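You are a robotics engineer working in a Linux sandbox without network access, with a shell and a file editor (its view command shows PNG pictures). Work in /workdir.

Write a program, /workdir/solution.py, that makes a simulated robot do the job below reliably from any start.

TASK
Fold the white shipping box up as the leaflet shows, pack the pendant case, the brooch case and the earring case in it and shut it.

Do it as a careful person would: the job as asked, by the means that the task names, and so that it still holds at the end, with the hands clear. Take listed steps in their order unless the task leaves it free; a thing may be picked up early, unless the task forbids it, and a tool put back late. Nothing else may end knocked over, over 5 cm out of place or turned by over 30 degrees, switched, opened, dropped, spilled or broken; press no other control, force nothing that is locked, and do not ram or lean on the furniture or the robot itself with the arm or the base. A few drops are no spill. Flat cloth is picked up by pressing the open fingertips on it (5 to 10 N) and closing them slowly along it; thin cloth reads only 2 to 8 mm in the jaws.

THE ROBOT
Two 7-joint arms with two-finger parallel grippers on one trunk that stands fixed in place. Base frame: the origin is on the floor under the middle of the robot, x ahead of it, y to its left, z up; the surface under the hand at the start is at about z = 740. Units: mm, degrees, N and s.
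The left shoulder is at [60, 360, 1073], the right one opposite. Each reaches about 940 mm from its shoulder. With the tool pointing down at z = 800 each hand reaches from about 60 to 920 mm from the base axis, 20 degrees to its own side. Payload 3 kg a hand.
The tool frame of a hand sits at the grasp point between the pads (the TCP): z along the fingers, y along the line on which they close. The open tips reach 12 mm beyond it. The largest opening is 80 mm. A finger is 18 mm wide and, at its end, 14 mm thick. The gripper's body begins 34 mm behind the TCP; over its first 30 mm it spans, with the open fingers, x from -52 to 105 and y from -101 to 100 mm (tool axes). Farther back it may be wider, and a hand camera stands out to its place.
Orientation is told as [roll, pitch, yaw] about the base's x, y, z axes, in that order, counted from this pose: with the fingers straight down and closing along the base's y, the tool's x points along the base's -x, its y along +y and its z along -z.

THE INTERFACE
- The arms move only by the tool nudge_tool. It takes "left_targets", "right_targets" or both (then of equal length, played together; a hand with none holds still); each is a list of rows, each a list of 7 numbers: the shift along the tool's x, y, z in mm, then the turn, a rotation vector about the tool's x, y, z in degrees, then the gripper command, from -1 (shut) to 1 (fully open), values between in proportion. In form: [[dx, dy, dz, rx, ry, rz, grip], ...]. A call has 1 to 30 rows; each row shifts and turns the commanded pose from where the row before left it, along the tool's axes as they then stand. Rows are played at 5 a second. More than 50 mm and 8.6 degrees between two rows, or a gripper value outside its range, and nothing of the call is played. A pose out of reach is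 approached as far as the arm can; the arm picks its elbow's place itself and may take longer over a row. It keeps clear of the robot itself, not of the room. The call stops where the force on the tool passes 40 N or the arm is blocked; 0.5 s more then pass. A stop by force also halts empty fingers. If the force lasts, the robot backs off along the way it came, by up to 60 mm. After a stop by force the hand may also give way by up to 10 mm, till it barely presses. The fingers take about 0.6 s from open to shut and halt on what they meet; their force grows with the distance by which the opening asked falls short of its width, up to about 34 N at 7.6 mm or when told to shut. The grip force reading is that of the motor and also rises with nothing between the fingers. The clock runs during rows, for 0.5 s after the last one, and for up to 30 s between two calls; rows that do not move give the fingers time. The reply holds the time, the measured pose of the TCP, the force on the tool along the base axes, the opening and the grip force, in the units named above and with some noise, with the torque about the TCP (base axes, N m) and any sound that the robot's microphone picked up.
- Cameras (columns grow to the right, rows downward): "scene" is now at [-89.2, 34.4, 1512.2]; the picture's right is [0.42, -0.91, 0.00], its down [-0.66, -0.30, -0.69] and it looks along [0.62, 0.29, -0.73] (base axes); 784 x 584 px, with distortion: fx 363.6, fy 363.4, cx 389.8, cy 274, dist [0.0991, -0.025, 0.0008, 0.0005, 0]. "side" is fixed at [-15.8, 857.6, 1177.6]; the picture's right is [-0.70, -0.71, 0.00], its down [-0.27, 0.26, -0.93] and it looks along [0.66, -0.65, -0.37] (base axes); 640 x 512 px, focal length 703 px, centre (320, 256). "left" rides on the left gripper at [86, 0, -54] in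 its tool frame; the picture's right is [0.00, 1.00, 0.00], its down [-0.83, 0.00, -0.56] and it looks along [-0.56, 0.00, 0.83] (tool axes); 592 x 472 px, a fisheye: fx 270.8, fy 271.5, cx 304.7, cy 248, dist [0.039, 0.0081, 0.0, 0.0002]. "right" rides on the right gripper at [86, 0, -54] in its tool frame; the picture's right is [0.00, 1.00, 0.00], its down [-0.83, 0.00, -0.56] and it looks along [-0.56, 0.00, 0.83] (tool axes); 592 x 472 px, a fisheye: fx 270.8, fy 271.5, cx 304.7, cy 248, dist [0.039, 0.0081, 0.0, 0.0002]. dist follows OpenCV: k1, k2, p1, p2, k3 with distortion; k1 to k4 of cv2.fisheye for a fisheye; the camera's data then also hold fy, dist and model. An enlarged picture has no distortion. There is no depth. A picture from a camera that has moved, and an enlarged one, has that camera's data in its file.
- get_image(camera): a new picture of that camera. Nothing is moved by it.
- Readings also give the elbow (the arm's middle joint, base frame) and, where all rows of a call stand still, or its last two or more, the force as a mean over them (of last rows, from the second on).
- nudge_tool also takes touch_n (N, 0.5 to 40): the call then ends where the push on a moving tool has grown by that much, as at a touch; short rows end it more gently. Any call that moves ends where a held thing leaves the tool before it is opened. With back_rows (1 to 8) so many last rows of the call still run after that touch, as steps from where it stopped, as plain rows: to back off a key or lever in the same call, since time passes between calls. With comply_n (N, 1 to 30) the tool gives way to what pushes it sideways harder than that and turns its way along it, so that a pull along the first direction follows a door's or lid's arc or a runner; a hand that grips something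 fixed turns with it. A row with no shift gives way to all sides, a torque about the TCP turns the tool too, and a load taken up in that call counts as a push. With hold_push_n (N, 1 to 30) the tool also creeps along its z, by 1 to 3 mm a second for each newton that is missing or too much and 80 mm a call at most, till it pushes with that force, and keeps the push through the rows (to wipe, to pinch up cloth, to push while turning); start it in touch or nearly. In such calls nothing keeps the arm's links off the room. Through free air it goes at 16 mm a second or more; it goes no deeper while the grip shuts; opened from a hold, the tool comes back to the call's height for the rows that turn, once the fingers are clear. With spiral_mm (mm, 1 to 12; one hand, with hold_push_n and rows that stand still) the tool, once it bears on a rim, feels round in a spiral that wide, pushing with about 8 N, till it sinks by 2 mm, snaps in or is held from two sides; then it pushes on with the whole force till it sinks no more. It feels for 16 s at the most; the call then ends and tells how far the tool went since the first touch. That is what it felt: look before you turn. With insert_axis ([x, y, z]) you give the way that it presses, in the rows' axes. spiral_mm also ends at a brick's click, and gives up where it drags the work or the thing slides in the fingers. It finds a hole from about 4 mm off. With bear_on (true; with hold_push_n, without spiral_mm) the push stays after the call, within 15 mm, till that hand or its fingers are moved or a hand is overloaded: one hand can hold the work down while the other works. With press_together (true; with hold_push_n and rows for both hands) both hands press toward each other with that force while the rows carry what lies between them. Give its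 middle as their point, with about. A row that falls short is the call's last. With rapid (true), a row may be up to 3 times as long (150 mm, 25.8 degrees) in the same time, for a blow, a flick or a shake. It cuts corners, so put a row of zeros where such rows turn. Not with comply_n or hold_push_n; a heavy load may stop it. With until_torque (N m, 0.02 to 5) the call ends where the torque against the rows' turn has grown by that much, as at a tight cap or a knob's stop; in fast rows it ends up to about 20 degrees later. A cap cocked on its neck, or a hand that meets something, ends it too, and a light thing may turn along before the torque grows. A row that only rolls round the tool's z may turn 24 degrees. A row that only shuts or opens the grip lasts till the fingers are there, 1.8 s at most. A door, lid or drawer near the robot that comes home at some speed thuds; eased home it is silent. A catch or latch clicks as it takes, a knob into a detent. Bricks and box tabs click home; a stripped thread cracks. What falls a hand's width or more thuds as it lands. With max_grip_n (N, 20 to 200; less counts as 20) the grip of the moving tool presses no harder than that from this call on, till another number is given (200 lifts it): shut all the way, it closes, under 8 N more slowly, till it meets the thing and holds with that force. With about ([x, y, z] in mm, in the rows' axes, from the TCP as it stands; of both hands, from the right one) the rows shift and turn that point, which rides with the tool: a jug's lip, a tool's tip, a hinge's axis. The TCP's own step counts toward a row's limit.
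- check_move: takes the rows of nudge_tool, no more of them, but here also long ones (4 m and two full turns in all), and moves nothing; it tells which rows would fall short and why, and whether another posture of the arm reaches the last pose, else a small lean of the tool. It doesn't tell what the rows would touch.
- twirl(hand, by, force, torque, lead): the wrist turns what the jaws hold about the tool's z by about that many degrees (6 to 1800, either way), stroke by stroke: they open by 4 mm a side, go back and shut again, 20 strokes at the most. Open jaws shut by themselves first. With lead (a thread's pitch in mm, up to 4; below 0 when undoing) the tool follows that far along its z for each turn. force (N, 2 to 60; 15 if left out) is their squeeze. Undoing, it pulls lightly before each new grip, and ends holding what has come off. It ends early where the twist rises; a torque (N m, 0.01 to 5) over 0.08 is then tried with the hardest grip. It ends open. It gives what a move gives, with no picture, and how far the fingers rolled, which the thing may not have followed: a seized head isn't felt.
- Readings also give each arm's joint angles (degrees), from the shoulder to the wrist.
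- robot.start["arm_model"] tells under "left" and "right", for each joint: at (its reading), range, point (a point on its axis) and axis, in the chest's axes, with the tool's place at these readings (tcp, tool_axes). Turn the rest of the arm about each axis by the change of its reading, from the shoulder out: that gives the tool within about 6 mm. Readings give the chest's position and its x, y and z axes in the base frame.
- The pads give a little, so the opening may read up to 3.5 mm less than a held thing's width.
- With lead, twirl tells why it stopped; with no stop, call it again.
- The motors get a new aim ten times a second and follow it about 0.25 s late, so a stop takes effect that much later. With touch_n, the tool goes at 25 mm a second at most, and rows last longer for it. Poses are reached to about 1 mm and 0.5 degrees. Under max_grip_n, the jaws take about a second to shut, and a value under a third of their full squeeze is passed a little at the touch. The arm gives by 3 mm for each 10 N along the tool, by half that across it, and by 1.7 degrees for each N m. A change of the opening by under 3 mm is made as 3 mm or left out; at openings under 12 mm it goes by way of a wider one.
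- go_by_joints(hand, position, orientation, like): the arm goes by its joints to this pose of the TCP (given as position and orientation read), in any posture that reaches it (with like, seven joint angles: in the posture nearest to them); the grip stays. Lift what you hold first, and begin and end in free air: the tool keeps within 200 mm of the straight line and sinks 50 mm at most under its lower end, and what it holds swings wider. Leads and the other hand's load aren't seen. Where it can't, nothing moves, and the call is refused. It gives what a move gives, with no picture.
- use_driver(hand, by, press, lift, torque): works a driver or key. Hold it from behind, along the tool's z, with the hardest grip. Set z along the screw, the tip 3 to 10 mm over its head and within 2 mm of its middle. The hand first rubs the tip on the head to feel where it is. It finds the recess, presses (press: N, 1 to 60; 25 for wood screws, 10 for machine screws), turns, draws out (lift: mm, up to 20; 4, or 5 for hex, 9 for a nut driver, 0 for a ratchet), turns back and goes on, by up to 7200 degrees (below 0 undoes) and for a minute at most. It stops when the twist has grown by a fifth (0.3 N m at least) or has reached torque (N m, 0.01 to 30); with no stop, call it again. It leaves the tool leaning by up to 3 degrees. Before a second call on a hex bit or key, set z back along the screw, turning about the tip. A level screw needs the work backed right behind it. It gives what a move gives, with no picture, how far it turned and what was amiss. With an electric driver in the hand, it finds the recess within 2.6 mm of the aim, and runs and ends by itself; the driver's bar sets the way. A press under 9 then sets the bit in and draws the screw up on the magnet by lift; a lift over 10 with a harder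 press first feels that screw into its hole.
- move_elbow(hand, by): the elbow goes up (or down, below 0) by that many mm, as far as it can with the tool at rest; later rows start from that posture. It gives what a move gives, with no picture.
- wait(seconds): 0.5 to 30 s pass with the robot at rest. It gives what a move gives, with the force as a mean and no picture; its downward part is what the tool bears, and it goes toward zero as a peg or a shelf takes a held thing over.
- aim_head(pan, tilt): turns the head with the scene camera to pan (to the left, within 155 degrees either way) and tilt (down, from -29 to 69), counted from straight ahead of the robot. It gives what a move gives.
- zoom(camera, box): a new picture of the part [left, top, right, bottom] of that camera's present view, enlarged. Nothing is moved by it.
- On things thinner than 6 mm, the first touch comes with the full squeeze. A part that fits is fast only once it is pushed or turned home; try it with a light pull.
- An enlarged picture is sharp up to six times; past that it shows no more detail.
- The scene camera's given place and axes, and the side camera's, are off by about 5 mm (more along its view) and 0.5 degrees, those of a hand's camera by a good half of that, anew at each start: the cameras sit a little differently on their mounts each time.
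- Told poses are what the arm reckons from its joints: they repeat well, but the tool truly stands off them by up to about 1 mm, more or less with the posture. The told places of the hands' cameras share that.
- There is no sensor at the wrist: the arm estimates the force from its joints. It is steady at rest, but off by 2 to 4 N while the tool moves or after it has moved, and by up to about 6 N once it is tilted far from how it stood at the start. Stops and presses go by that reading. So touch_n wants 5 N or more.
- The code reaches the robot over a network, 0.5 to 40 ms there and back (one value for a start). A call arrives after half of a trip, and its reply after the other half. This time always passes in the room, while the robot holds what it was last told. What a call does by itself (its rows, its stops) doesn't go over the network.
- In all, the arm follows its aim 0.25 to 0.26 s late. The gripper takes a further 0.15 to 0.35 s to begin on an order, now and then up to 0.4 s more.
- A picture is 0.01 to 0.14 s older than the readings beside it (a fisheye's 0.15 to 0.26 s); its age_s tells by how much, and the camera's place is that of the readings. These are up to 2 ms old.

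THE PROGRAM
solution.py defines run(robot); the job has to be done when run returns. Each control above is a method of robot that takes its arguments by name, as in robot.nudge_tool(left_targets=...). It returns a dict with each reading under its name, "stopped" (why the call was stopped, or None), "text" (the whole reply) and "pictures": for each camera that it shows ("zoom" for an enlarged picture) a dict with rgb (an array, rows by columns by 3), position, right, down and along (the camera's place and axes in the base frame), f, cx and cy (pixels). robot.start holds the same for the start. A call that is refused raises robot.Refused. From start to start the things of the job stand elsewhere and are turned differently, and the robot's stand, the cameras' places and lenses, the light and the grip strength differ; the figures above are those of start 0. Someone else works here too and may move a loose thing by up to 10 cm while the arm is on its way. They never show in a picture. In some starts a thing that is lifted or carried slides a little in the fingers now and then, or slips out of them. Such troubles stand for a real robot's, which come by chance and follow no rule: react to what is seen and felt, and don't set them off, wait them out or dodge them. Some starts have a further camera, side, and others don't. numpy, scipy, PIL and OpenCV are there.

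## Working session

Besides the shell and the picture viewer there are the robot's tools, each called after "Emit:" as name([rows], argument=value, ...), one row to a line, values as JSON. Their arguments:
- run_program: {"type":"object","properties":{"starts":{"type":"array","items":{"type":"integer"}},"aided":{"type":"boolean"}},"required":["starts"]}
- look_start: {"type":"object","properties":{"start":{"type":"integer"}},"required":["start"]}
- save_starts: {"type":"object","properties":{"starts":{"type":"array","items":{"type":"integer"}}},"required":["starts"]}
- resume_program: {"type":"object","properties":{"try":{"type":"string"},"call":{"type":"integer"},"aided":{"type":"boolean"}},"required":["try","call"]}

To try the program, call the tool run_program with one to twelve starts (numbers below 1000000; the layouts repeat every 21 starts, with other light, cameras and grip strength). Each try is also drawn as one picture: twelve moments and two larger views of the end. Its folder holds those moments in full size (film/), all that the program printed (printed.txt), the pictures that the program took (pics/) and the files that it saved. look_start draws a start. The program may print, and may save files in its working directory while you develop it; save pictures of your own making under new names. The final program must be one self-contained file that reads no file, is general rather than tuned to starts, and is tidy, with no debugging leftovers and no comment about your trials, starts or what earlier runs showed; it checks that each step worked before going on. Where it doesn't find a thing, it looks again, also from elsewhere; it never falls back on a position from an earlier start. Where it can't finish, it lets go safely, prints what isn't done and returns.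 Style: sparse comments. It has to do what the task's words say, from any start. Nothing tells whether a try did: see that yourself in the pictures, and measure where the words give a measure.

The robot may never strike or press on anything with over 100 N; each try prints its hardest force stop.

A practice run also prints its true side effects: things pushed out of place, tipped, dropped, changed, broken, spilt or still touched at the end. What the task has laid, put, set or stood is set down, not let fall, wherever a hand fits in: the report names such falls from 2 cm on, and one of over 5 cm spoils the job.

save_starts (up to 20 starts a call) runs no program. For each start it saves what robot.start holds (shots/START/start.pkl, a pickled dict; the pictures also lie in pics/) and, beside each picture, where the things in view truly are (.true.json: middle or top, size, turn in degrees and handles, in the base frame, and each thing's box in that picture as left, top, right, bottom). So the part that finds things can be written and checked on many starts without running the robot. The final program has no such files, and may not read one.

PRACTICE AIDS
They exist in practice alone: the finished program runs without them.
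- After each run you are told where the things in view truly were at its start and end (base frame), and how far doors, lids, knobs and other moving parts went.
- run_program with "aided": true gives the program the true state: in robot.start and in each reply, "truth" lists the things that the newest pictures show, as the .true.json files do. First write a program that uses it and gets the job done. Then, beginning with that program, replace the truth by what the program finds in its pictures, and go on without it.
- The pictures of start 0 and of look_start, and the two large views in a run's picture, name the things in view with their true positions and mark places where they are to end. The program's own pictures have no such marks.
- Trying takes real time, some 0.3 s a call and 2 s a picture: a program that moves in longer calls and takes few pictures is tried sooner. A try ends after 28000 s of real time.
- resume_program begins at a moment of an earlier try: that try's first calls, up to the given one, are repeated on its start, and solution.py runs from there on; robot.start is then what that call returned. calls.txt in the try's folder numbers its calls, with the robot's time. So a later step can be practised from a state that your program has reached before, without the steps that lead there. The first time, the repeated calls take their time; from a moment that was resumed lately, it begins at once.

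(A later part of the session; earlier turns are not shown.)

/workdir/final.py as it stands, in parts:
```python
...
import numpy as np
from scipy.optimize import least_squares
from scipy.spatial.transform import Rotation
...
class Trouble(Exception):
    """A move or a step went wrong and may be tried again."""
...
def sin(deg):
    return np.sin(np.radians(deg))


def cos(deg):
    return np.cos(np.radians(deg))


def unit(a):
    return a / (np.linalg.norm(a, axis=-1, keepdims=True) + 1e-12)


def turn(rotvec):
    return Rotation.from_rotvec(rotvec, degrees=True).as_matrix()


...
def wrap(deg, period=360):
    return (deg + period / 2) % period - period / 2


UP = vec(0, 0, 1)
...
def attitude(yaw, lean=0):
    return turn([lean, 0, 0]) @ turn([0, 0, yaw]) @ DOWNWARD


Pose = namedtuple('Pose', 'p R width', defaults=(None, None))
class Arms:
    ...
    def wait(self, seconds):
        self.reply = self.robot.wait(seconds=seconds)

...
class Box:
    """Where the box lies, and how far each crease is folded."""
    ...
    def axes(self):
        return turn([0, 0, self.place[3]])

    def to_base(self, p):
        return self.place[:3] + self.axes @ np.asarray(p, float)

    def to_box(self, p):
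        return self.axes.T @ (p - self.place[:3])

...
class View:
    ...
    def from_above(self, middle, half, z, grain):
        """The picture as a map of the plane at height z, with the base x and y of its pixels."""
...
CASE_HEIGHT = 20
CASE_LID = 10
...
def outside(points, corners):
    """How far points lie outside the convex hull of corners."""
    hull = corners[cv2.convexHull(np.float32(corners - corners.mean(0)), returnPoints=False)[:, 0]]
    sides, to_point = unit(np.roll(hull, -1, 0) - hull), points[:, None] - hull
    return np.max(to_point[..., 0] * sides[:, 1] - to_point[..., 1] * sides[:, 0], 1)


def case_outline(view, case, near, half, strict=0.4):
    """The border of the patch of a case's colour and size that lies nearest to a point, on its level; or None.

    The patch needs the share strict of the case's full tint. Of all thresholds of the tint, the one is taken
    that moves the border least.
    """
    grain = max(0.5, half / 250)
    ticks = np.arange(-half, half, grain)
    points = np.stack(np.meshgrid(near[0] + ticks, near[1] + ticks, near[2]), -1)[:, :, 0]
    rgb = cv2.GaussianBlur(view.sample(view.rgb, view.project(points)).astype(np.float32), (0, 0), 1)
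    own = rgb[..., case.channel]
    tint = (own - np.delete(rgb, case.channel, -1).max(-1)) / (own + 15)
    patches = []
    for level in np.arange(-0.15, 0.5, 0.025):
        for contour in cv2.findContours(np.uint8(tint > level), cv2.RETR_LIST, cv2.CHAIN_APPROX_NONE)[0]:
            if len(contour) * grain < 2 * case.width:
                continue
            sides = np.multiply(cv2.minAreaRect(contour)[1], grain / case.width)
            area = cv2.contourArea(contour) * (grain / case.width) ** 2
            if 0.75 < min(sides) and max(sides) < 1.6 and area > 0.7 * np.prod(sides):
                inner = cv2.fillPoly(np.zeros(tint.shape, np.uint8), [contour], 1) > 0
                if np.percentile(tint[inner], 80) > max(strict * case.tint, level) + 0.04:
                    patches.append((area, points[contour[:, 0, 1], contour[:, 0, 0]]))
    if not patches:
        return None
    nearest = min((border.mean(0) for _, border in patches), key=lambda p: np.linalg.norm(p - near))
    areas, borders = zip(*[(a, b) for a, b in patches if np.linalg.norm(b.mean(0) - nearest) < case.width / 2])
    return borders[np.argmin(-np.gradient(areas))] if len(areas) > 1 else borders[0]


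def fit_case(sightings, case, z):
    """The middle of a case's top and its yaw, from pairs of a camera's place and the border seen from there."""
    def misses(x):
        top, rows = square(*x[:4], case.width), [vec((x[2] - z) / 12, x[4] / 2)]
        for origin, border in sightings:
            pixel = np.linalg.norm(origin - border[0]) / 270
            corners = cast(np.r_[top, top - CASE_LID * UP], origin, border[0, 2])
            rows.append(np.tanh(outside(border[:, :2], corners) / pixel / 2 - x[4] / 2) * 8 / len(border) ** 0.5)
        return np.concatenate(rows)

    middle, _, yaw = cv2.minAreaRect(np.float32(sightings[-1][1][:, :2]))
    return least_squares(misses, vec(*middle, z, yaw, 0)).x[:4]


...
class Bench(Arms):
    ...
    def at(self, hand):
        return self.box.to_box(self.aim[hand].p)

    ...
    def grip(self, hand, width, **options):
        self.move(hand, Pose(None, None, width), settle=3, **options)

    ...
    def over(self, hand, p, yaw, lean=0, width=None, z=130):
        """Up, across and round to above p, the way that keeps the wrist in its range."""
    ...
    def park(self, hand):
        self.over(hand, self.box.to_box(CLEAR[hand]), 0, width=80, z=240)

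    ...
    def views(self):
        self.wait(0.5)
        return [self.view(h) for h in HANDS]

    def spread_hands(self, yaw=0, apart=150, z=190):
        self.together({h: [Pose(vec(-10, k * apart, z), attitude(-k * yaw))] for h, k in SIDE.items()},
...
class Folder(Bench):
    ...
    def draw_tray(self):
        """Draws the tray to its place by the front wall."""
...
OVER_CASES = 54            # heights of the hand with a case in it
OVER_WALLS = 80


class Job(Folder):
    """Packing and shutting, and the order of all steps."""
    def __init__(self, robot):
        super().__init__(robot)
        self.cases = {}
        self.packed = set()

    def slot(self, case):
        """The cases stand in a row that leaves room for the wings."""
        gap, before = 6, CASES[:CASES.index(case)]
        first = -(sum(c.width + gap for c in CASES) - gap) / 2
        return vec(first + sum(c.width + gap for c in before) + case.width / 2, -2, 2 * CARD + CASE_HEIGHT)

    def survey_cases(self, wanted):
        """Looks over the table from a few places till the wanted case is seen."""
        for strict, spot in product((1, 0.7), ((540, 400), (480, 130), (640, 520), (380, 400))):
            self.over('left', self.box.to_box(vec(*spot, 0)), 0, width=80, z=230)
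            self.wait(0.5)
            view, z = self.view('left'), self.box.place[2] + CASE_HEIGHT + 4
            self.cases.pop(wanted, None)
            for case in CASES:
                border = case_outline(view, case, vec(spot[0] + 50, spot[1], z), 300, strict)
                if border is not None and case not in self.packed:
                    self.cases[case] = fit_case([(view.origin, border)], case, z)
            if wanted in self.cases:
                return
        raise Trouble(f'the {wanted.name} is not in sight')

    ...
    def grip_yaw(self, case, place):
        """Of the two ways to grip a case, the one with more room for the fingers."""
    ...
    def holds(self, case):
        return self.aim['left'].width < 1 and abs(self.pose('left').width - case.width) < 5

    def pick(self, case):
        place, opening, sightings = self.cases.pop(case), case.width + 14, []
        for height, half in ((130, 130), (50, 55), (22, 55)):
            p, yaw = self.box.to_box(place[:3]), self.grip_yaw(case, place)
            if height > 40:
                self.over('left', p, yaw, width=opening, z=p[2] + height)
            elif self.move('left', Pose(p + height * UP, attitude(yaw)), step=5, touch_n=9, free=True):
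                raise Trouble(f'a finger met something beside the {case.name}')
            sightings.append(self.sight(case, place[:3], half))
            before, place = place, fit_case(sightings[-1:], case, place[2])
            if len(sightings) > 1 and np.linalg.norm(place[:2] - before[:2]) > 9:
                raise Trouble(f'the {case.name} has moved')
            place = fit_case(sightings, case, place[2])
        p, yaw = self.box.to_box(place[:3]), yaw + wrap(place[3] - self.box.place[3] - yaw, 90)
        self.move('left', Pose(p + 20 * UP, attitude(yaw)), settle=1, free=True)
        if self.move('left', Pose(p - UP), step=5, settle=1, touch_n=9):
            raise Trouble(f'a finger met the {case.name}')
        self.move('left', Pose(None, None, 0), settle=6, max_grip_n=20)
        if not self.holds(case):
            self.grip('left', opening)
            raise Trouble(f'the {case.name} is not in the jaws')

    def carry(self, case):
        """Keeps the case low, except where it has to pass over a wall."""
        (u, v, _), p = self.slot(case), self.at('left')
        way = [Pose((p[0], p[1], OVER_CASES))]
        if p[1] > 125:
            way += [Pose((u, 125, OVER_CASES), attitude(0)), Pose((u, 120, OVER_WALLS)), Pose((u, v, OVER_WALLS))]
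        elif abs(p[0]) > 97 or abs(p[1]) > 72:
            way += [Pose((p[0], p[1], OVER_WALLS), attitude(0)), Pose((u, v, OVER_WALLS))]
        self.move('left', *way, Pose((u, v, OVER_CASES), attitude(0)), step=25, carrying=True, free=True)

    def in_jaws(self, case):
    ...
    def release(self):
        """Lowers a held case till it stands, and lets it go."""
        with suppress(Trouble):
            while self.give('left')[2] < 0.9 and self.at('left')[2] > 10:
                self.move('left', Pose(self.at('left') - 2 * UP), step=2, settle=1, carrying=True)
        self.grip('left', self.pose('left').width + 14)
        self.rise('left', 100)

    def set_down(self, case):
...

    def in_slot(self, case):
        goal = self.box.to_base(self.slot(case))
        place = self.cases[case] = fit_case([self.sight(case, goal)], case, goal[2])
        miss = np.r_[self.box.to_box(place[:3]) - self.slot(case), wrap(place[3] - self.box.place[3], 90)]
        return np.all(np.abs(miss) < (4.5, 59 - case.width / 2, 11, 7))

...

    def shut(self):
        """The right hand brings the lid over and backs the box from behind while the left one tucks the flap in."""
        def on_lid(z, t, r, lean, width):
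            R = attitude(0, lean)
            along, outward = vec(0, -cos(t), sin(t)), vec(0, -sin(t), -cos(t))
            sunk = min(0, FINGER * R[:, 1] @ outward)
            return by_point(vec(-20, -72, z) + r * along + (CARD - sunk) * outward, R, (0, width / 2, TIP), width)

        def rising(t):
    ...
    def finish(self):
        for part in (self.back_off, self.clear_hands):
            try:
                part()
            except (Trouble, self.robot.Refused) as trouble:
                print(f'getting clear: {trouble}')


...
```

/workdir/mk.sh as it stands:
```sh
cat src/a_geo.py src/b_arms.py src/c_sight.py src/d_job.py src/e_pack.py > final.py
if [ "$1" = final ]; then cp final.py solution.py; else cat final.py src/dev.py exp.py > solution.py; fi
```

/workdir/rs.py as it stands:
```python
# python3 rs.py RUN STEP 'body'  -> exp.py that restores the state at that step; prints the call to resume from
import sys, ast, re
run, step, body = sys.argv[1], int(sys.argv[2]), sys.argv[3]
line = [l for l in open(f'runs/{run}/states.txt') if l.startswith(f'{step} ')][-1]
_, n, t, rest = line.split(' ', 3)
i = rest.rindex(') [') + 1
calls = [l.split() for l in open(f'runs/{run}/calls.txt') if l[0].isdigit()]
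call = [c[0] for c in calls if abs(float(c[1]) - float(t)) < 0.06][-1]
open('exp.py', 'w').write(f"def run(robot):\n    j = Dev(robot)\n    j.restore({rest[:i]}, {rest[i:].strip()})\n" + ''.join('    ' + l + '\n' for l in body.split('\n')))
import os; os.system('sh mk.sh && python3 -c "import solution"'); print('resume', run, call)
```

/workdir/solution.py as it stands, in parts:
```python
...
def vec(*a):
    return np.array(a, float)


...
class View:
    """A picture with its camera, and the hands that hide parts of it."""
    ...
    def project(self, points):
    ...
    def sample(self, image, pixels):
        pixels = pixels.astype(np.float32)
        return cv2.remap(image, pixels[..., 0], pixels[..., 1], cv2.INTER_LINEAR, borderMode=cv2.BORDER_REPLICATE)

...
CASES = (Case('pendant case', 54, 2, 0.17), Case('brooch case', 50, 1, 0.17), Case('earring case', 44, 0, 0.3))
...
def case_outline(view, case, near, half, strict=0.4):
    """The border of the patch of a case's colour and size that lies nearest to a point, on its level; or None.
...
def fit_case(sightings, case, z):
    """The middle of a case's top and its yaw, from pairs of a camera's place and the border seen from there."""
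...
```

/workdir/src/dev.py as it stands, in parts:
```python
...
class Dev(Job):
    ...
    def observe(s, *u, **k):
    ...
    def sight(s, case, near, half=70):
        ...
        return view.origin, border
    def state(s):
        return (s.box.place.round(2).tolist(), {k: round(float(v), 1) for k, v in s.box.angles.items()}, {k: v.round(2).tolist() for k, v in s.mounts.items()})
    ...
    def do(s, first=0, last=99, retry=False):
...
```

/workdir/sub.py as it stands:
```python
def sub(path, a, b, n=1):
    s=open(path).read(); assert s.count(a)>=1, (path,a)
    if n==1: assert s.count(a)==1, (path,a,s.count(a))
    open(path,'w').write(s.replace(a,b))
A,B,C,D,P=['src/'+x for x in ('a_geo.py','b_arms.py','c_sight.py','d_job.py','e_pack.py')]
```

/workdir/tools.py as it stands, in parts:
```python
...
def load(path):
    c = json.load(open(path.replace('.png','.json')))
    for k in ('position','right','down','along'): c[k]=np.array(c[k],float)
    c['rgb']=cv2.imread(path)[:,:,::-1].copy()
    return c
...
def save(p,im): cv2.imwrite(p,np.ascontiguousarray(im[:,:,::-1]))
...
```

View /workdir/runs/091_start72/film.png

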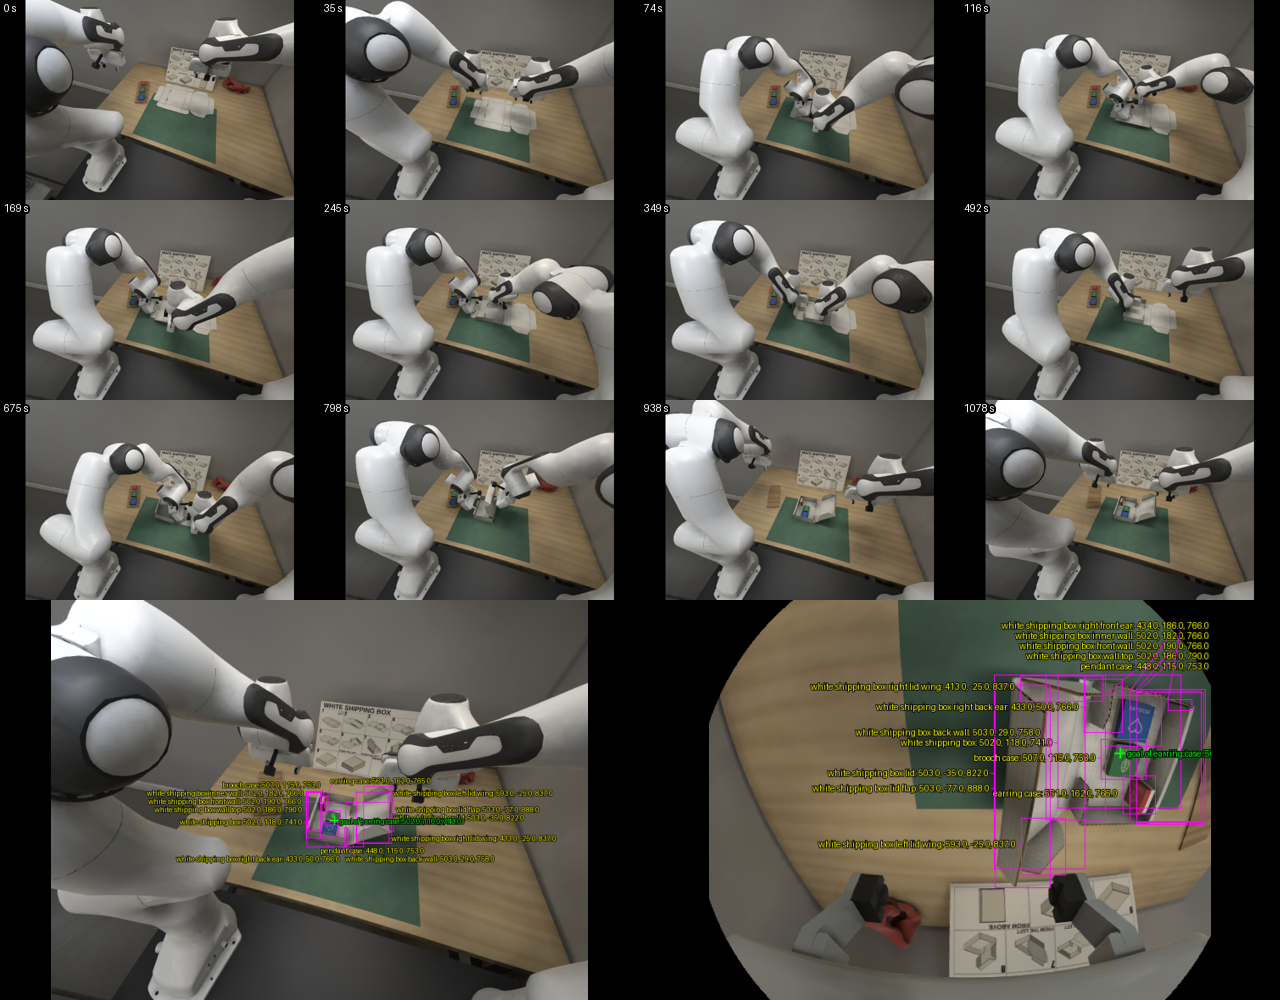

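```bash
cd /workdir; python3 - <<'E'
from PIL import Image, ImageDraw
L=[(72,'612'),(72,'621'),(72,'629'),(73,'634'),(73,'638'),(73,'649'),(73,'671'),(73,'675'),(73,'687'),(73,'708'),(73,'712'),(73,'722')]
W=Image.new('RGB',(450*3,360*4))
for i,(s,n) in enumerate(L):
    im=Image.open(f'runs/091_start{s}/pics/{n}_left.png').convert('RGB').crop((70,60,520,420))
    ImageDraw.Draw(im).text((5,5),f'{s}/{n}',fill=(255,255,0)); W.paste(im,(450*(i%3),360*(i//3)))
W.save('v/a.png')
E
tail -130 runs/091_start72/calls.txt | head -30 | tr '\n' ';'
```

```text
588 935.2 s wait;589 935.2 s get_image;590 937.8 s nudge_tool;591 938.8 s wait;592 938.8 s get_image;593 941.0 s nudge_tool;594 942.0 s wait;595 942.0 s get_image;596 943.2 s nudge_tool;597 944.5 s nudge_tool;598 945.5 s wait;599 945.5 s get_image;600 945.5 s get_image;601 946.7 s nudge_tool;602 947.8 s nudge_tool;603 948.8 s wait;604 948.8 s get_image;605 950.8 s nudge_tool;606 951.8 s wait;607 951.8 s get_image;608 954.8 s nudge_tool;609 955.8 s wait;610 955.8 s get_image;611 957.8 s nudge_tool;612 958.8 s wait;613 958.8 s get_image;614 960.2 s nudge_tool;615 961.2 s wait;616 961.2 s get_image;617 964.0 s nudge_tool;
```

View /workdir/v/a.png

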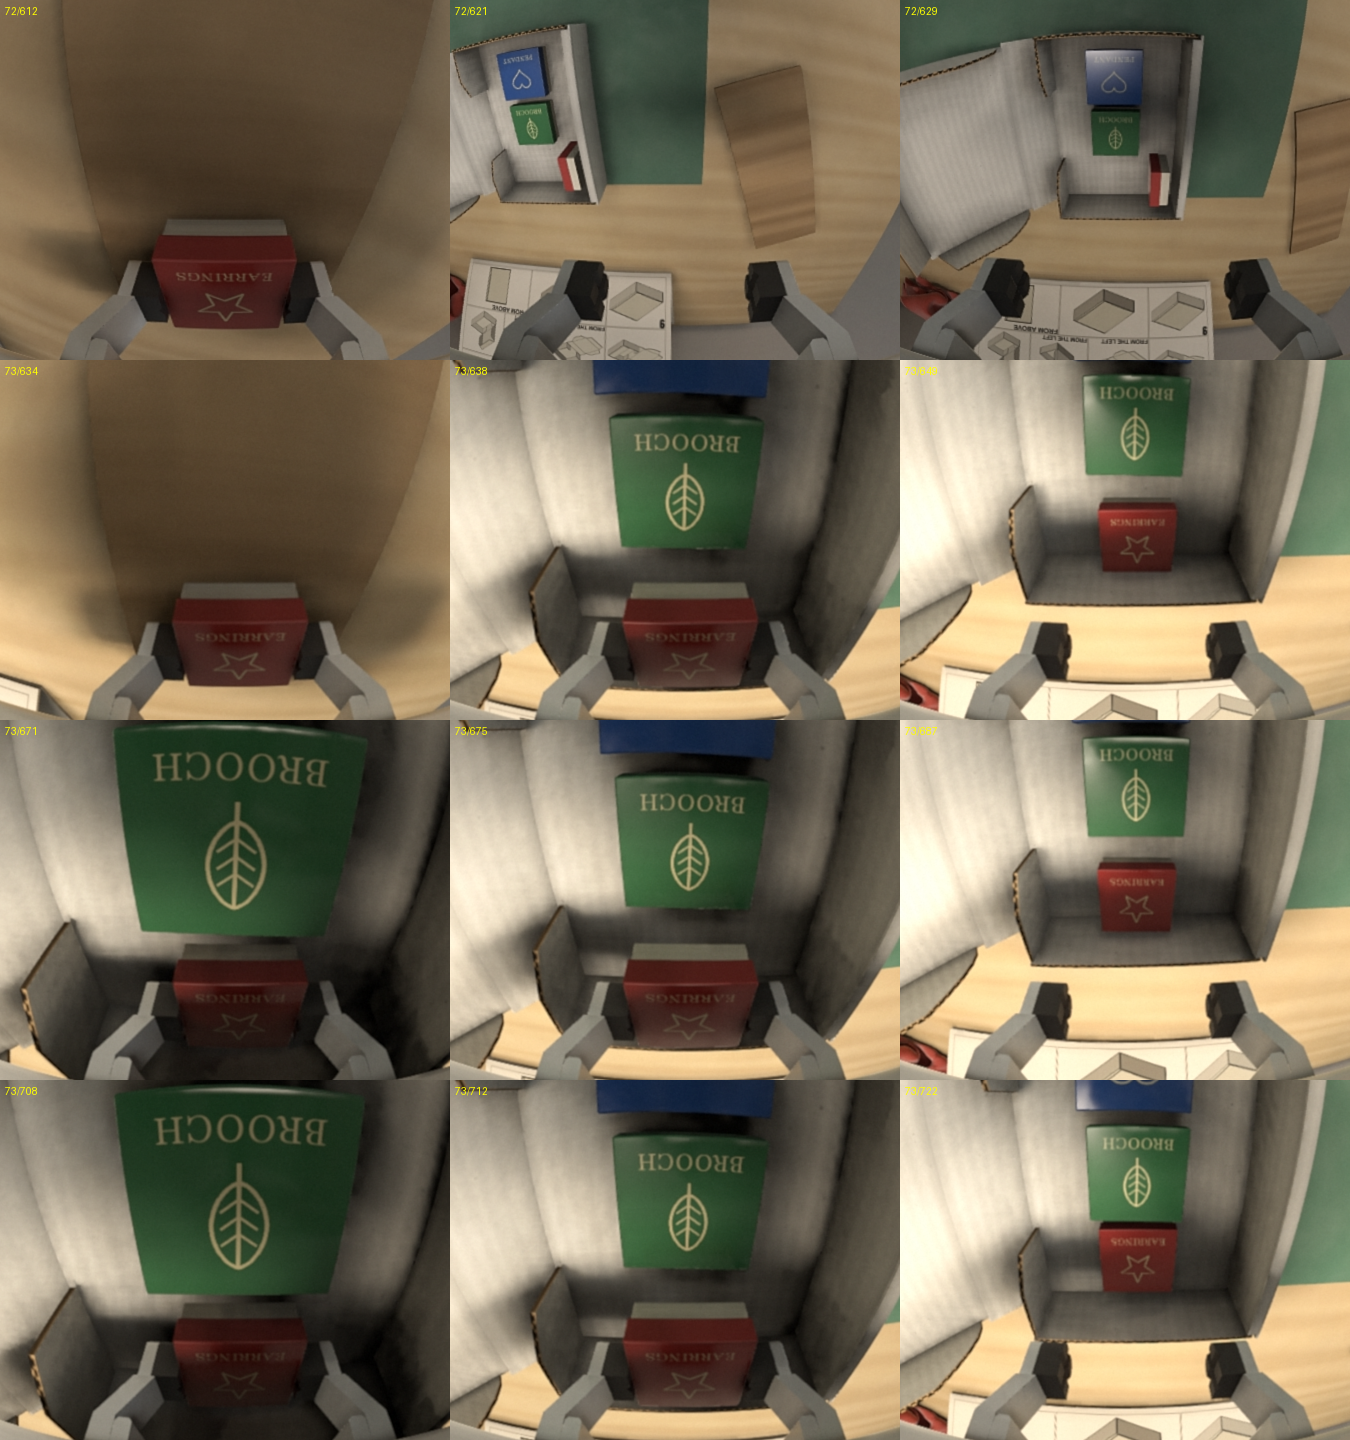

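```bash
cd /workdir
python3 - <<'E'
import glob,json,numpy as np
from PIL import Image, ImageDraw
from solution import *
W=Image.new('RGB',(440*3,440*2))
for i,n in enumerate(('638','675','712')):
    f=f'runs/091_start73/pics/{n}_left.png'
    c=json.load(open(f[:-3]+'json')); c['rgb']=np.array(Image.open(f).convert('RGB'))
    v=View(c,'left'); tcp=vec(*c['position'])+(86,0,-54)
    b=case_outline(v,CASES[2],tcp,55)
    x=fit_case([(v.origin,b)],CASES[2],tcp[2]); print(n,(x[:3]-tcp).round(1),x[3].round(1))
    ticks=np.arange(-55,55,.5); pts=np.stack(np.meshgrid(tcp[0]+ticks,tcp[1]+ticks,tcp[2]),-1)[:,:,0]
    rgb=v.sample(v.rgb,v.project(pts)); r=cv2.GaussianBlur(rgb.astype(np.float32),(0,0),1); t=(r[...,0]-r[...,1:].max(-1))/(r[...,0]+15)
    im=rgb.copy()
    for p in b: im[int((p[1]-tcp[1]+55)*2+.5),int((p[0]-tcp[0]+55)*2+.5)]=(0,255,255)
    W.paste(Image.fromarray(im).resize((440,440)),(440*i,0)); W.paste(Image.fromarray(np.uint8(np.clip((t+.1)*400,0,255))).resize((440,440)),(440*i,440))
    print(t[110,30:190:8].round(2))
W.save('v/a.png')
E
ls runs/*/case*.pkl | wc -l; cat tc4.py | head -30
```

```text
638 [-20.    0.2  -3.4] 91.7
[0.05 0.03 0.27 0.51 0.51 0.57 0.44 0.54 0.46 0.37 0.27 0.31 0.27 0.15
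 0.21 0.2  0.18 0.13 0.14 0.14]
675 [-19.1  -0.2  -3.3] 90.5
[0.05 0.03 0.09 0.51 0.52 0.42 0.54 0.44 0.45 0.37 0.22 0.32 0.28 0.17
 0.21 0.2  0.2  0.13 0.14 0.14]
712 [ 2.1 -0.2 -2.1] 88.9
[0.06 0.03 0.26 0.51 0.52 0.58 0.44 0.53 0.44 0.35 0.28 0.31 0.26 0.16
 0.22 0.18 0.14 0.13 0.14 0.13]
341
from vt import *
import glob,collections
E=collections.defaultdict(list)
for f in sorted(glob.glob('runs/08*/case*.pkl')):
    pic,m,name,near,half,t,pose=pickle.load(open(f,'rb'))
    if not t or t['tilt']>20: continue
    view=View(pic,'left',{},m); case=[c for c in CASES if c.name==name][0]
    b=case_outline(view,case,near,half)
    if b is None: print('none',f,near,t['centre']); continue
    x=fit_case([(view.origin,b)],case,near[2]); e=np.r_[x[:3]-t['centre']-10*UP,wrap(x[3]-t['yaw'],90)]
    E[name].append(np.abs(e))
for k,v in E.items(): print(k,len(v),np.median(v,0),np.max(v,0))
```

View /workdir/v/a.png

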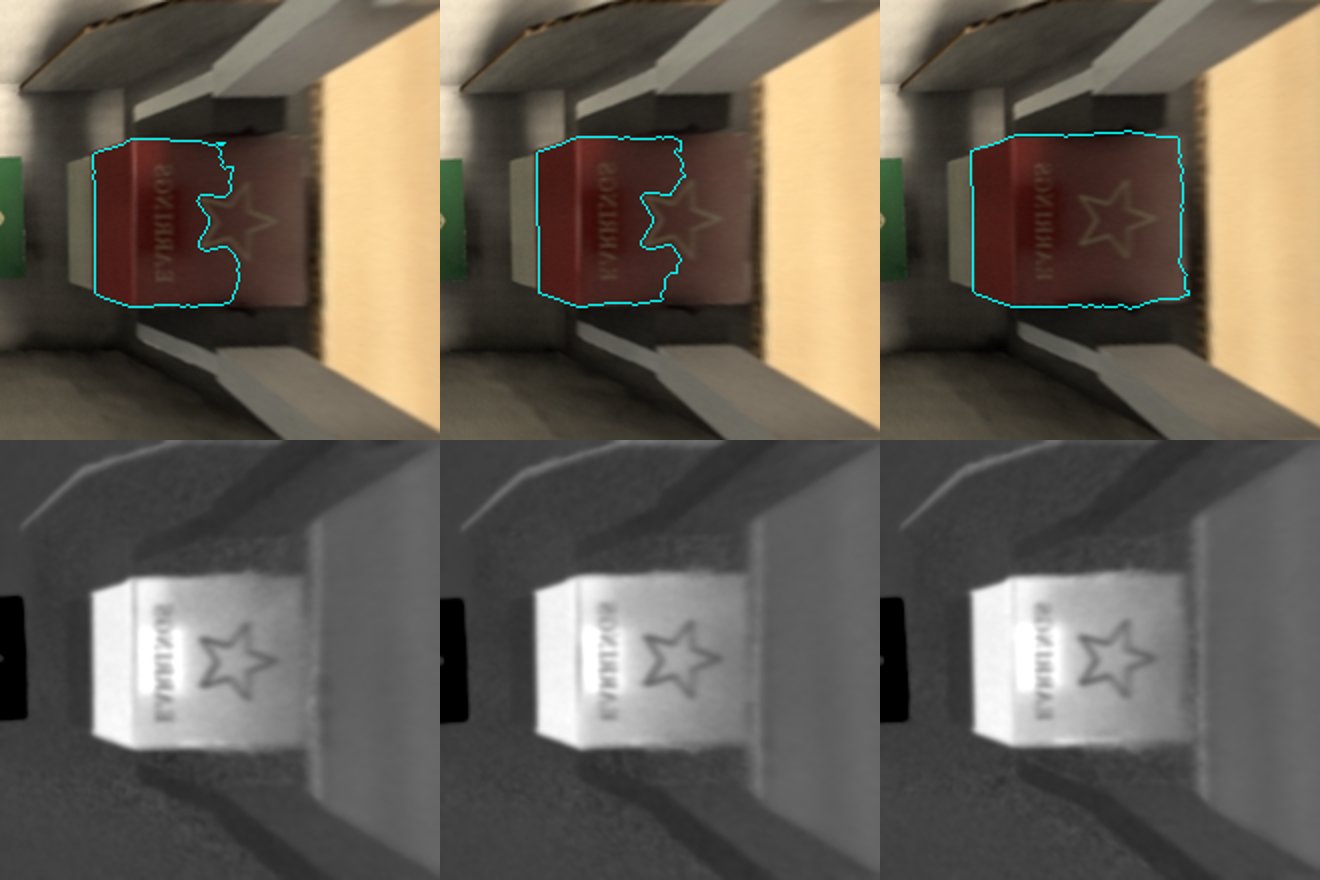

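```bash
cd /workdir; cp -r src old/src_091
cat > tc5.py <<'E'
from vt import *
import glob,collections,json
from PIL import Image
E=collections.defaultdict(list)
for f in sorted(glob.glob('runs/08*/case*.pkl')):
    pic,m,name,near,half,t,pose=pickle.load(open(f,'rb'))
    if not t or t['tilt']>20: continue
    view=View(pic,'left',{},m); case=[c for c in CASES if c.name==name][0]
    b=case_outline(view,case,near,half)
    if b is None: continue
    x=fit_case([(view.origin,b)],case,near[2]); e=np.r_[x[:3]-t['centre']-10*UP,wrap(x[3]-t['yaw'],90)]
    E[name].append(np.abs(e))
for k,v in E.items(): print(k,len(v),np.median(v,0).round(1),np.percentile(v,95,0).round(1),np.max(v,0).round(1))
# every in-jaws picture of the unaided runs
out=[]
for f in sorted(glob.glob('runs/089*/pics/*_left.json')+glob.glob('runs/091*/pics/*_left.json')):
    c=json.load(open(f)); p=vec(*c['position'])
    if not(846<p[2]<852 and abs(p[1]-115)<10 and abs(c['right'][1])>.99 and int(f[-13:-10])>500): continue
    c['rgb']=np.array(Image.open(f[:-4]+'png').convert('RGB')); v=View(c,'left'); tcp=p+(86,0,-54)
    case=CASES[0 if tcp[0]<480 else 1 if tcp[0]<535 else 2]
    b=case_outline(v,case,tcp,55); x=fit_case([(v.origin,b)],case,tcp[2])
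    out.append(f"{f[14:16]}{case.name[0]}{x[0]-tcp[0]:+.0f}")
print(*out)
E
cat vt.py | head; sh mk.sh final; python3 tc5.py
python3 - <<'E'
from sub import *
sub(C, """    return borders[np.argmin(-np.gradient(areas))] if len(areas) > 1 else borders[0]
""", """    border = borders[np.argmin(-np.gradient(areas))] if len(areas) > 1 else borders[0]
    return border[outside(border[:, :2], border[:, :2]) > -1.5]
""")
sub(C, """    return least_squares(misses, vec(*middle, z, yaw, 0)).x[:4]
""", """    # glare may eat one side of the patch, so its middle is only a rough start
    fits = [least_squares(misses, vec(*(middle + vec(*shift)), z, yaw, 0)) for shift in ((0, 0), (12, 0), (-12, 0), (0, 12), (0, -12))]
    return min(fits, key=lambda fit: fit.cost).x[:4]
""")
E
sh mk.sh final; time python3 tc5.py
```

```text
import sys, time, json, glob, importlib, numpy as np, cv2
import tools
from final import *
import final as F
np.set_printoptions(precision=2, suppress=True, linewidth=170)
CAM_R = np.array([[0,1,0],[-0.8288,0,-0.5595],[-0.5595,0,0.8288]])
def tool_of(c, w=80):
    A = np.array([c['right'], c['down'], c['along']]); R = A.T @ CAM_R
    return Pose(c['position'] - R @ vec(86,0,-54), R, w)
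def load_view(path, w=80, other=None):
pendant case 93 [0.9 0.4 1.4 0.3] [3.  1.  3.4 0.7] [3.7 1.4 4.4 1.3]
brooch case 92 [1.9 0.3 2.1 0.3] [3.4 1.7 6.1 0.7] [4.2 1.9 6.4 1.4]
earring case 69 [2.  0.4 1.9 0.4] [4.1 1.3 5.4 1. ] [7.6 1.7 8.  1.4]
55p+2 55b+1 55e-0 56p-4 56b-4 56e-5 57p+1 57b+2 57e+2 58p+1 58b+0 58e+1 58e+3 59p+7 59b+4 59e+4 59e+4 60p-3 60b-2 60e-3 61p+2 61b+2 61e+1 62p-2 62b-3 62e-4 63p-1 63b-3 63e-3 64p+6 64b+4 64e+5 65p-2 65b-3 65e-5 66p-2 66b-3 66e-6 67p+4 67b+3 67e+1 68p+2 68b+2 68e-0 68e+3 69p-0 69b-2 69e-3 70p-4 70b-4 70e-5 71p+0 71e-1 72p-1 72b-2 73p+5 73b+3 73e-20 73e-19 73e+2 74p+1 74b-0 74e-2
pendant case 93 [1.  0.4 1.4 0.3] [3.4 1.2 3.8 0.8] [7.1 1.5 8.2 1.3]
brooch case 92 [1.8 0.3 2.1 0.3] [3.4 1.7 6.1 0.7] [4.2 1.9 6.4 1.4]
earring case 69 [2.  0.4 1.9 0.4] [4.1 1.3 5.4 0.9] [7.6 1.7 8.  1.4]
55p+2 55b+1 55e-0 56p-4 56b-4 56e-5 57p+1 57b+2 57e+2 58p+1 58b+0 58e+1 58e+3 59p+7 59b+4 59e+4 59e+4 60p-3 60b-2 60e-3 61p+2 61b+2 61e+1 62p-2 62b-3 62e-4 63p-1 63b-3 63e-3 64p+6 64b+4 64e+5 65p-2 65b-3 65e-5 66p-2 66b-3 66e-6 67p+4 67b+3 67e+1 68p+2 68b-0 68e-0 68e+3 69p-0 69b-2 69e-3 70p-3 70b-4 70e-5 71p+0 71e-1 72p-1 72b-2 73p+5 73b+3 73e+4 73e+4 73e+2 74p+1 74b-0 74e-2
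real	0m53.734s
user	0m53.593s
sys	0m0.592s
```

```bash
cd /workdir
python3 - <<'E'
from sub import *
sub(A, "from scipy.optimize import least_squares", "from scipy.optimize import differential_evolution, least_squares")
sub(C, """def case_outline(view, case, near, half, strict=0.4):
""", """def tint_of(rgb, case):
    rgb = cv2.GaussianBlur(rgb.astype(np.float32), (0, 0), 1)
    own = rgb[..., case.channel]
    return (own - np.delete(rgb, case.channel, -1).max(-1)) / (own + 15)


def case_outline(view, case, near, half, strict=0.4):
""")
sub(C, """    rgb = cv2.GaussianBlur(view.sample(view.rgb, view.project(points)).astype(np.float32), (0, 0), 1)
    own = rgb[..., case.channel]
    tint = (own - np.delete(rgb, case.channel, -1).max(-1)) / (own + 15)
""", """    tint = tint_of(view.sample(view.rgb, view.project(points)), case)
""")
open(C,'a').write('''

def resting_height(case, tilt):
    """How high the middle of a tilted case is above its lowest edge."""
    return case.width / 2 * np.abs(sin(tilt)) + CASE_HEIGHT / 2 * np.abs(cos(tilt))


def fit_fallen(views, box, case, near):
    """The middle (in the box's frame), yaw and tilt that lay a case's coloured lid on the most of its tint.

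    The lid's top faces away from the camera of a hand with that yaw.
    """
    ticks, cell = np.arange(-4, 5) / 9 * case.width, case.width / 9
    lid = [((a, b, CASE_HEIGHT / 2), cell * cell * UP) for a, b in product(ticks, ticks)]
    for way, a, depth in product(range(0, 360, 90), ticks, (0.25, 0.75)):
        R = turn([0, 0, way])
        lid.append((R @ (case.width / 2, a, CASE_HEIGHT / 2 - depth * CASE_LID), R[:, 0] * cell * CASE_LID / 2))
    places, faces = np.moveaxis(np.array(lid), 1, 0)
    maps = [cv2.GaussianBlur(np.clip((tint_of(view.rgb, case) - case.tint) / 0.06, -1, 1), (0, 0), 1.5) for view in views]

    def loss(x):
        u, v, lift, yaw, tilt = x
        R = Rotation.from_euler('yz', np.c_[tilt, yaw], degrees=True).as_matrix().transpose(0, 2, 1)
        points, total = np.c_[u, v, lift + resting_height(case, tilt)][:, None] + places @ R, 0
        for view, tint in zip(views, maps):
            rays = box.to_box(view.origin) - points
            part = (68.5 - points[..., 1]) / rays[..., 1]
            behind_wall = (part > 0) & (part < 1) & (points[..., 2] + part * rays[..., 2] < 53)
            size = np.maximum(np.sum(faces @ R * unit(rays), -1), 0) / np.sum(rays * rays, -1)
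            total -= np.sum(size * ~behind_wall * view.sample(tint, view.project(points @ box.axes.T + box.place[:3])), 1)
        return total

    fits = [differential_evolution(loss, [(near[0] - 50, near[0] + 50), (near[1] - 50, near[1] + 50), (0, 54), (yaw - 70, yaw + 70), tilts],
                                   popsize=14, maxiter=90, seed=0, polish=False, vectorized=True, updating='deferred')
            for yaw, tilts in product(range(0, 360, 90), ((0, 70), (50, 130), (110, 180)))]
    best = min(fits, key=lambda fit: fit.fun)
    u, v, lift, yaw, tilt = best.x
    return vec(u, v, lift + resting_height(case, tilt)), yaw, tilt, best.fun
''')
E
sh mk.sh final; cat > tl.py <<'E'
from vt import *
from PIL import Image
def lv(f):
    c=json.load(open(f+'.json')); c['rgb']=np.array(Image.open(f+'.png').convert('RGB')); return View(c,'left')
if __name__=='__main__':
    box=Box(502,118,740.6,0)
    vs=[lv(f'runs/091_start72/pics/{n}_left') for n in (621,629,626)]+[lv('runs/091_start72/pics/622_right')]
    for sel in ([0,1,2],[0,1,3]):
      for k,near in ((2,(50,30)),(1,(10,0)),(0,(-50,0))):
        t=time.time(); print(CASES[k].name, fit_fallen([vs[i] for i in sel],box,CASES[k],near), round(time.time()-t,1))
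E
python3 tl.py
```

```text
earring case (array([55.64, 39.73, 25.57]), np.float64(270.776096454882), np.float64(91.95698000190691), np.float64(-0.009452198218178607)) 3.1
brooch case (array([ 0.64, -7.5 , 14.33]), np.float64(270.4649889360186), np.float64(4.534518343528564), np.float64(-0.040946137792077064)) 2.2
pendant case (array([-57.45,  -6.91,  15.37]), np.float64(269.46305644462916), np.float64(4.795791437088013), np.float64(-0.03135742816764893)) 2.2
earring case (array([55.75, 40.46, 27.64]), np.float64(271.1657649082391), np.float64(92.75162961263314), np.float64(-0.013223947564083042)) 2.7
brooch case (array([ 0.94, -7.32, 15.66]), np.float64(-1.9333554618220061), np.float64(9.574147676621738), np.float64(-0.042937225692823794)) 2.1
pendant case (array([-55.49,  -6.72,  15.21]), np.float64(268.9319002365842), np.float64(2.051973447394751), np.float64(-0.034564593242166694)) 2.1
```

```bash
cd /workdir; python3 - <<'E'
from sub import *
sub(C, """    return vec(u, v, lift + resting_height(case, tilt)), yaw, tilt, best.fun
""", """    if best.fun > -0.004:
        raise Trouble(f'the {case.name} is not in sight')
    return vec(u, v, lift + resting_height(case, tilt)), yaw, tilt
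""")
sub(P, """OVER_WALLS = 80
""", """OVER_WALLS = 80
ROW = (CASES[0], CASES[2], CASES[1])
FREE = vec(215, 30)        # a place beside the tray that the blank has left
""")
sub(P, """        self.packed = set()

""", """        self.carried = set()

""")
sub(P, """        \"\"\"The cases stand in a row that leaves room for the wings.\"\"\"
        gap, before = 6, CASES[:CASES.index(case)]
""", """        \"\"\"The cases stand in a row that leaves room for the wings; its middle is filled last.\"\"\"
        gap, before = 6, ROW[:ROW.index(case)]
""")
sub(P, """    def survey_cases(self, wanted):
""", """    def glance(self):
        self.wait(0.5)
        return self.view('left')

    def survey_cases(self, wanted):
""")
sub(P, """            self.wait(0.5)
            view, z = self.view('left'), self.box.place[2] + CASE_HEIGHT + 4
""", """            view, z = self.glance(), self.box.place[2] + CASE_HEIGHT + 4
""")
sub(P, "border is not None and case not in self.packed:", "border is not None and case not in self.carried:")
sub(P, """        self.wait(0.5)
        view = self.view('left')
        border = case_outline(view, case, near, half)
""", """        view = self.glance()
        border = case_outline(view, case, near, half)
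""")
sub(P, """        self.move('left', Pose(p + 20 * UP, attitude(yaw)), settle=1, free=True)
        if self.move('left', Pose(p - UP), step=5, settle=1, touch_n=9):
            raise Trouble(f'a finger met the {case.name}')
        self.move('left', Pose(None, None, 0), settle=6, max_grip_n=20)
        if not self.holds(case):
            self.grip('left', opening)
            raise Trouble(f'the {case.name} is not in the jaws')

""", """        self.move('left', Pose(p + 20 * UP, attitude(yaw)), settle=1, free=True)
        self.grasp(case, p - UP)

    def grasp(self, case, p):
        opening = self.aim['left'].width
        if self.move('left', Pose(p), step=5, settle=1, touch_n=9):
            raise Trouble(f'a finger met something at the {case.name}')
        self.move('left', Pose(None, None, 0), settle=6, max_grip_n=20)
        if not self.holds(case):
            self.grip('left', opening)
            raise Trouble(f'the {case.name} is not in the jaws')
        self.carried.add(case)

""")
sub(P, """        \"\"\"Keeps the case low, except where it has to pass over a wall.\"\"\"
        (u, v, _), p = self.slot(case), self.at('left')
        way = [Pose((p[0], p[1], OVER_CASES))]
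        if p[1] > 125:
            way += [Pose((u, 125, OVER_CASES), attitude(0)), Pose((u, 120, OVER_WALLS)), Pose((u, v, OVER_WALLS))]
        elif abs(p[0]) > 97 or abs(p[1]) > 72:
            way += [Pose((p[0], p[1], OVER_WALLS), attitude(0)), Pose((u, v, OVER_WALLS))]
        self.move('left', *way, Pose((u, v, OVER_CASES), attitude(0)), step=25, carrying=True, free=True)
""", """        \"\"\"Keeps the case low, and passes the front wall at its middle, where the fingers have room on both sides.\"\"\"
        (u, v, _), p = self.slot(case), self.at('left')
        way = [Pose((p[0], p[1], OVER_CASES))]
        if abs(p[0]) > 97 or abs(p[1]) > 72:
            way += [Pose((p[0], max(p[1], 125), OVER_CASES)), Pose((0, 125, OVER_CASES), attitude(0)),
                    Pose((0, 120, OVER_WALLS)), Pose((0, v, OVER_WALLS))]
        else:
            way += [Pose((p[0], v, OVER_CASES))]
        self.move('left', *way, Pose((u, v, OVER_CASES), attitude(0)), step=25, carrying=True, free=True)
""")
s=open(P).read()
a=s.index("    def in_slot(self, case):"); b=s.index("    def shut(self):")
s=s[:a]+'''    def find_fallen(self, case):
        self.over('left', (60, 70), 0, width=80, z=230)
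        image, xy = self.glance().from_above(self.box.to_base((60, 190, 0)), 270, self.box.place[2] + CASE_HEIGHT, 2)
        u, v, _ = self.box.to_box(vec(*xy.reshape(-1, 2)[tint_of(image, case).argmax()], 0))
        views = []
        for du, dv in ((30, -70), (70, 0), (30, 70)):
            self.over('left', (min(u + du, FREE[0] + 20), max(v + dv, -20)), 0, z=150)
            views.append(self.glance())
        return fit_fallen(views, self.box, case, (u, v))

    def fetch(self, case, middle, yaw, tilt):
        """Takes a case to the free place as it lies, with the lid's top toward -v."""
        way = wrap(yaw + 45, 180) - 45
        goal = -90 if cos(way - yaw) > 0 else 90
        if sin(tilt) < 0.35:
            way, goal = self.grip_yaw(case, np.r_[self.box.to_base(middle), yaw + self.box.place[3]]), -90
        p, rest = middle + 9 * UP, resting_height(case, tilt) + 9
        self.over('left', p, way, width=case.width + 16)
        self.move('left', Pose(p + 45 * UP), settle=1, free=True)
        self.grasp(case, p)
        high = max(p[2] + 10, rest + 62)
        self.move('left', Pose((p[0], p[1], high)), Pose((*FREE, high)), Pose(None, attitude(goal)), Pose((*FREE, rest + 8)),
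                  step=25, carrying=True)
        self.release()

    def tip_over(self, case, middle, yaw, tilt):
        """Turns a case most of a quarter turn toward face up; the hand's camera leaves no room for the rest."""
        end = -33 if tilt > 135 else -22
        before, after = (attitude(yaw) @ turn([0, pitch, 0]) for pitch in (45, end))
        p = middle - 9 * before[:, 2]
        p[2] = max(p[2], 18)
        self.over('left', p, yaw, width=case.width + 22)
        self.move('left', Pose(p - 45 * before[:, 2], before), settle=1, free=True)
        self.grasp(case, p)
        z = resting_height(case, 90 * round(tilt / 90) - 45 + end) + 9 + 6
        self.move('left', Pose(p + 25 * UP), Pose((*FREE, p[2] + 25), after), Pose((*FREE, z)), step=10, carrying=True)
        self.release()

    def retrieve(self, case):
        """A case that has slipped out may lie in any attitude; this leaves it face up, where it can be picked."""
        for _ in range(5):
            middle, yaw, tilt = self.find_fallen(case)
            if tilt < 20 and middle[2] < 26:
                self.cases[case] = np.r_[self.box.to_base(middle + CASE_HEIGHT / 2 * UP), yaw + self.box.place[3]]
                return
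            skew = wrap(yaw + 90, 90 if tilt > 160 else 360)
            if np.linalg.norm(middle[:2] - FREE) < 25 and abs(skew) < 20:
                self.tip_over(case, middle, skew - 90, tilt)
            else:
                self.fetch(case, middle, yaw, tilt)
        raise Trouble(f'the {case.name} does not come face up')

    def in_slot(self, case):
        place = self.cases[case]
        miss = np.r_[self.box.to_box(place[:3]) - self.slot(case), wrap(place[3] - self.box.place[3], 90)]
        return np.all(np.abs(miss) < (4.5, 59 - case.width / 2, 11, 7))

    def seen_in_slot(self, case):
        goal = self.box.to_base(self.slot(case))
        self.cases.pop(case, None)
        self.cases[case] = fit_case([self.sight(case, goal)], case, goal[2])
        return self.in_slot(case)

    def pack(self, case):
        """A case that has slipped into the tray stays where it lies if it is not in the way."""
        self.draw_tray()
        self.park('right')
        if case not in self.cases:
            (self.retrieve if case in self.carried else self.survey_cases)(case)
        if self.in_slot(case):
            self.over('left', self.slot(case), 0, width=80)
        else:
            self.pick(case)
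            self.observe()
            self.carry(case)
            self.set_down(case)
        if not self.seen_in_slot(case):
            raise Trouble(f'the {case.name} does not lie in its place')

    def check_packing(self):
        for case in CASES:
            self.over('left', (25, 0), 0, width=80)
            if case not in self.cases or not self.seen_in_slot(case):
                self.pack(case)

'''+s[b:]
open(P,'w').write(s)
d=open('src/dev.py').read()
d=d.replace("    def state(s):", '''    def find_fallen(s, case):
        s.truth = {}
        try: r = super().find_fallen(case)
        finally: t = s.truth.get(case.name); t and print('  truly', s.box.to_box(vec(*t['centre'])), t['yaw'], t['tilt'])
        print(f"  {s.reply['t']:.0f} fallen {case.name[:2]}", r[0], round(r[1]), round(r[2]))
        return r
    def state(s):''')
open('src/dev.py','w').write(d)
E
cat drop.txt; grep "^1[0-3] " runs/080_start45/states.txt | cut -c1-20
cat > drop2.txt <<'E'
real = j.move
drops = dict(zip(CASES, DROPS))
def move(hand, *poses, **k):
    case = [c for c in CASES if j.holds(c)]
    if len(poses) == 6 and k.get('carrying') and case and case[0] in drops:
        v = drops.pop(case[0])
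        real(hand, *poses[:4], Pose((0, v, OVER_WALLS)), settle=2, **k)
        j.grip('left', 80); raise Trouble('injected')
    return real(hand, *poses, **k)
j.move = move
j.do(10, 14, retry=True)
j.finish()
E
python3 rs.py 080_start45 10 "$(sed 's/DROPS/(56, 84, 60)/' drop2.txt)"
```

```text
drops = {'pendant case': (26, 80), 'brooch case': (3, 80), 'earring case': (112, 80)}
real = j.carry
def carry(case):
    if case.name not in drops: return real(case)
    v, z = drops.pop(case.name); s, p = j.slot(case), j.at('left')
    way = [Pose(vec(p[0], p[1], 52)), Pose(vec(s[0], 125, 52), attitude(0))]
    if z > 52: way += [Pose(vec(s[0], 120, z)), Pose(vec(s[0], v, z))]
    j.move('left', *way, step=25); j.grip('left', 80); j.wait(1); j.grip('left', 0); j.truth = {}; j.view('left'); j.view('right')
    t = j.truth.get(case.name); print('  dropped', case.name, t and (j.box.to_box(vec(*t['centre'])), t['yaw'], t['tilt']))
    raise Trouble('dropped')
j.carry = carry
j.clicks = 2
j.do(10, 14, retry=True)
j.finish()
10 456 788.1 ([501.0
11 489 823.2 ([501.4
12 520 855.2 ([501.7
13 551 888.0 ([501.7
resume 080_start45 454
```

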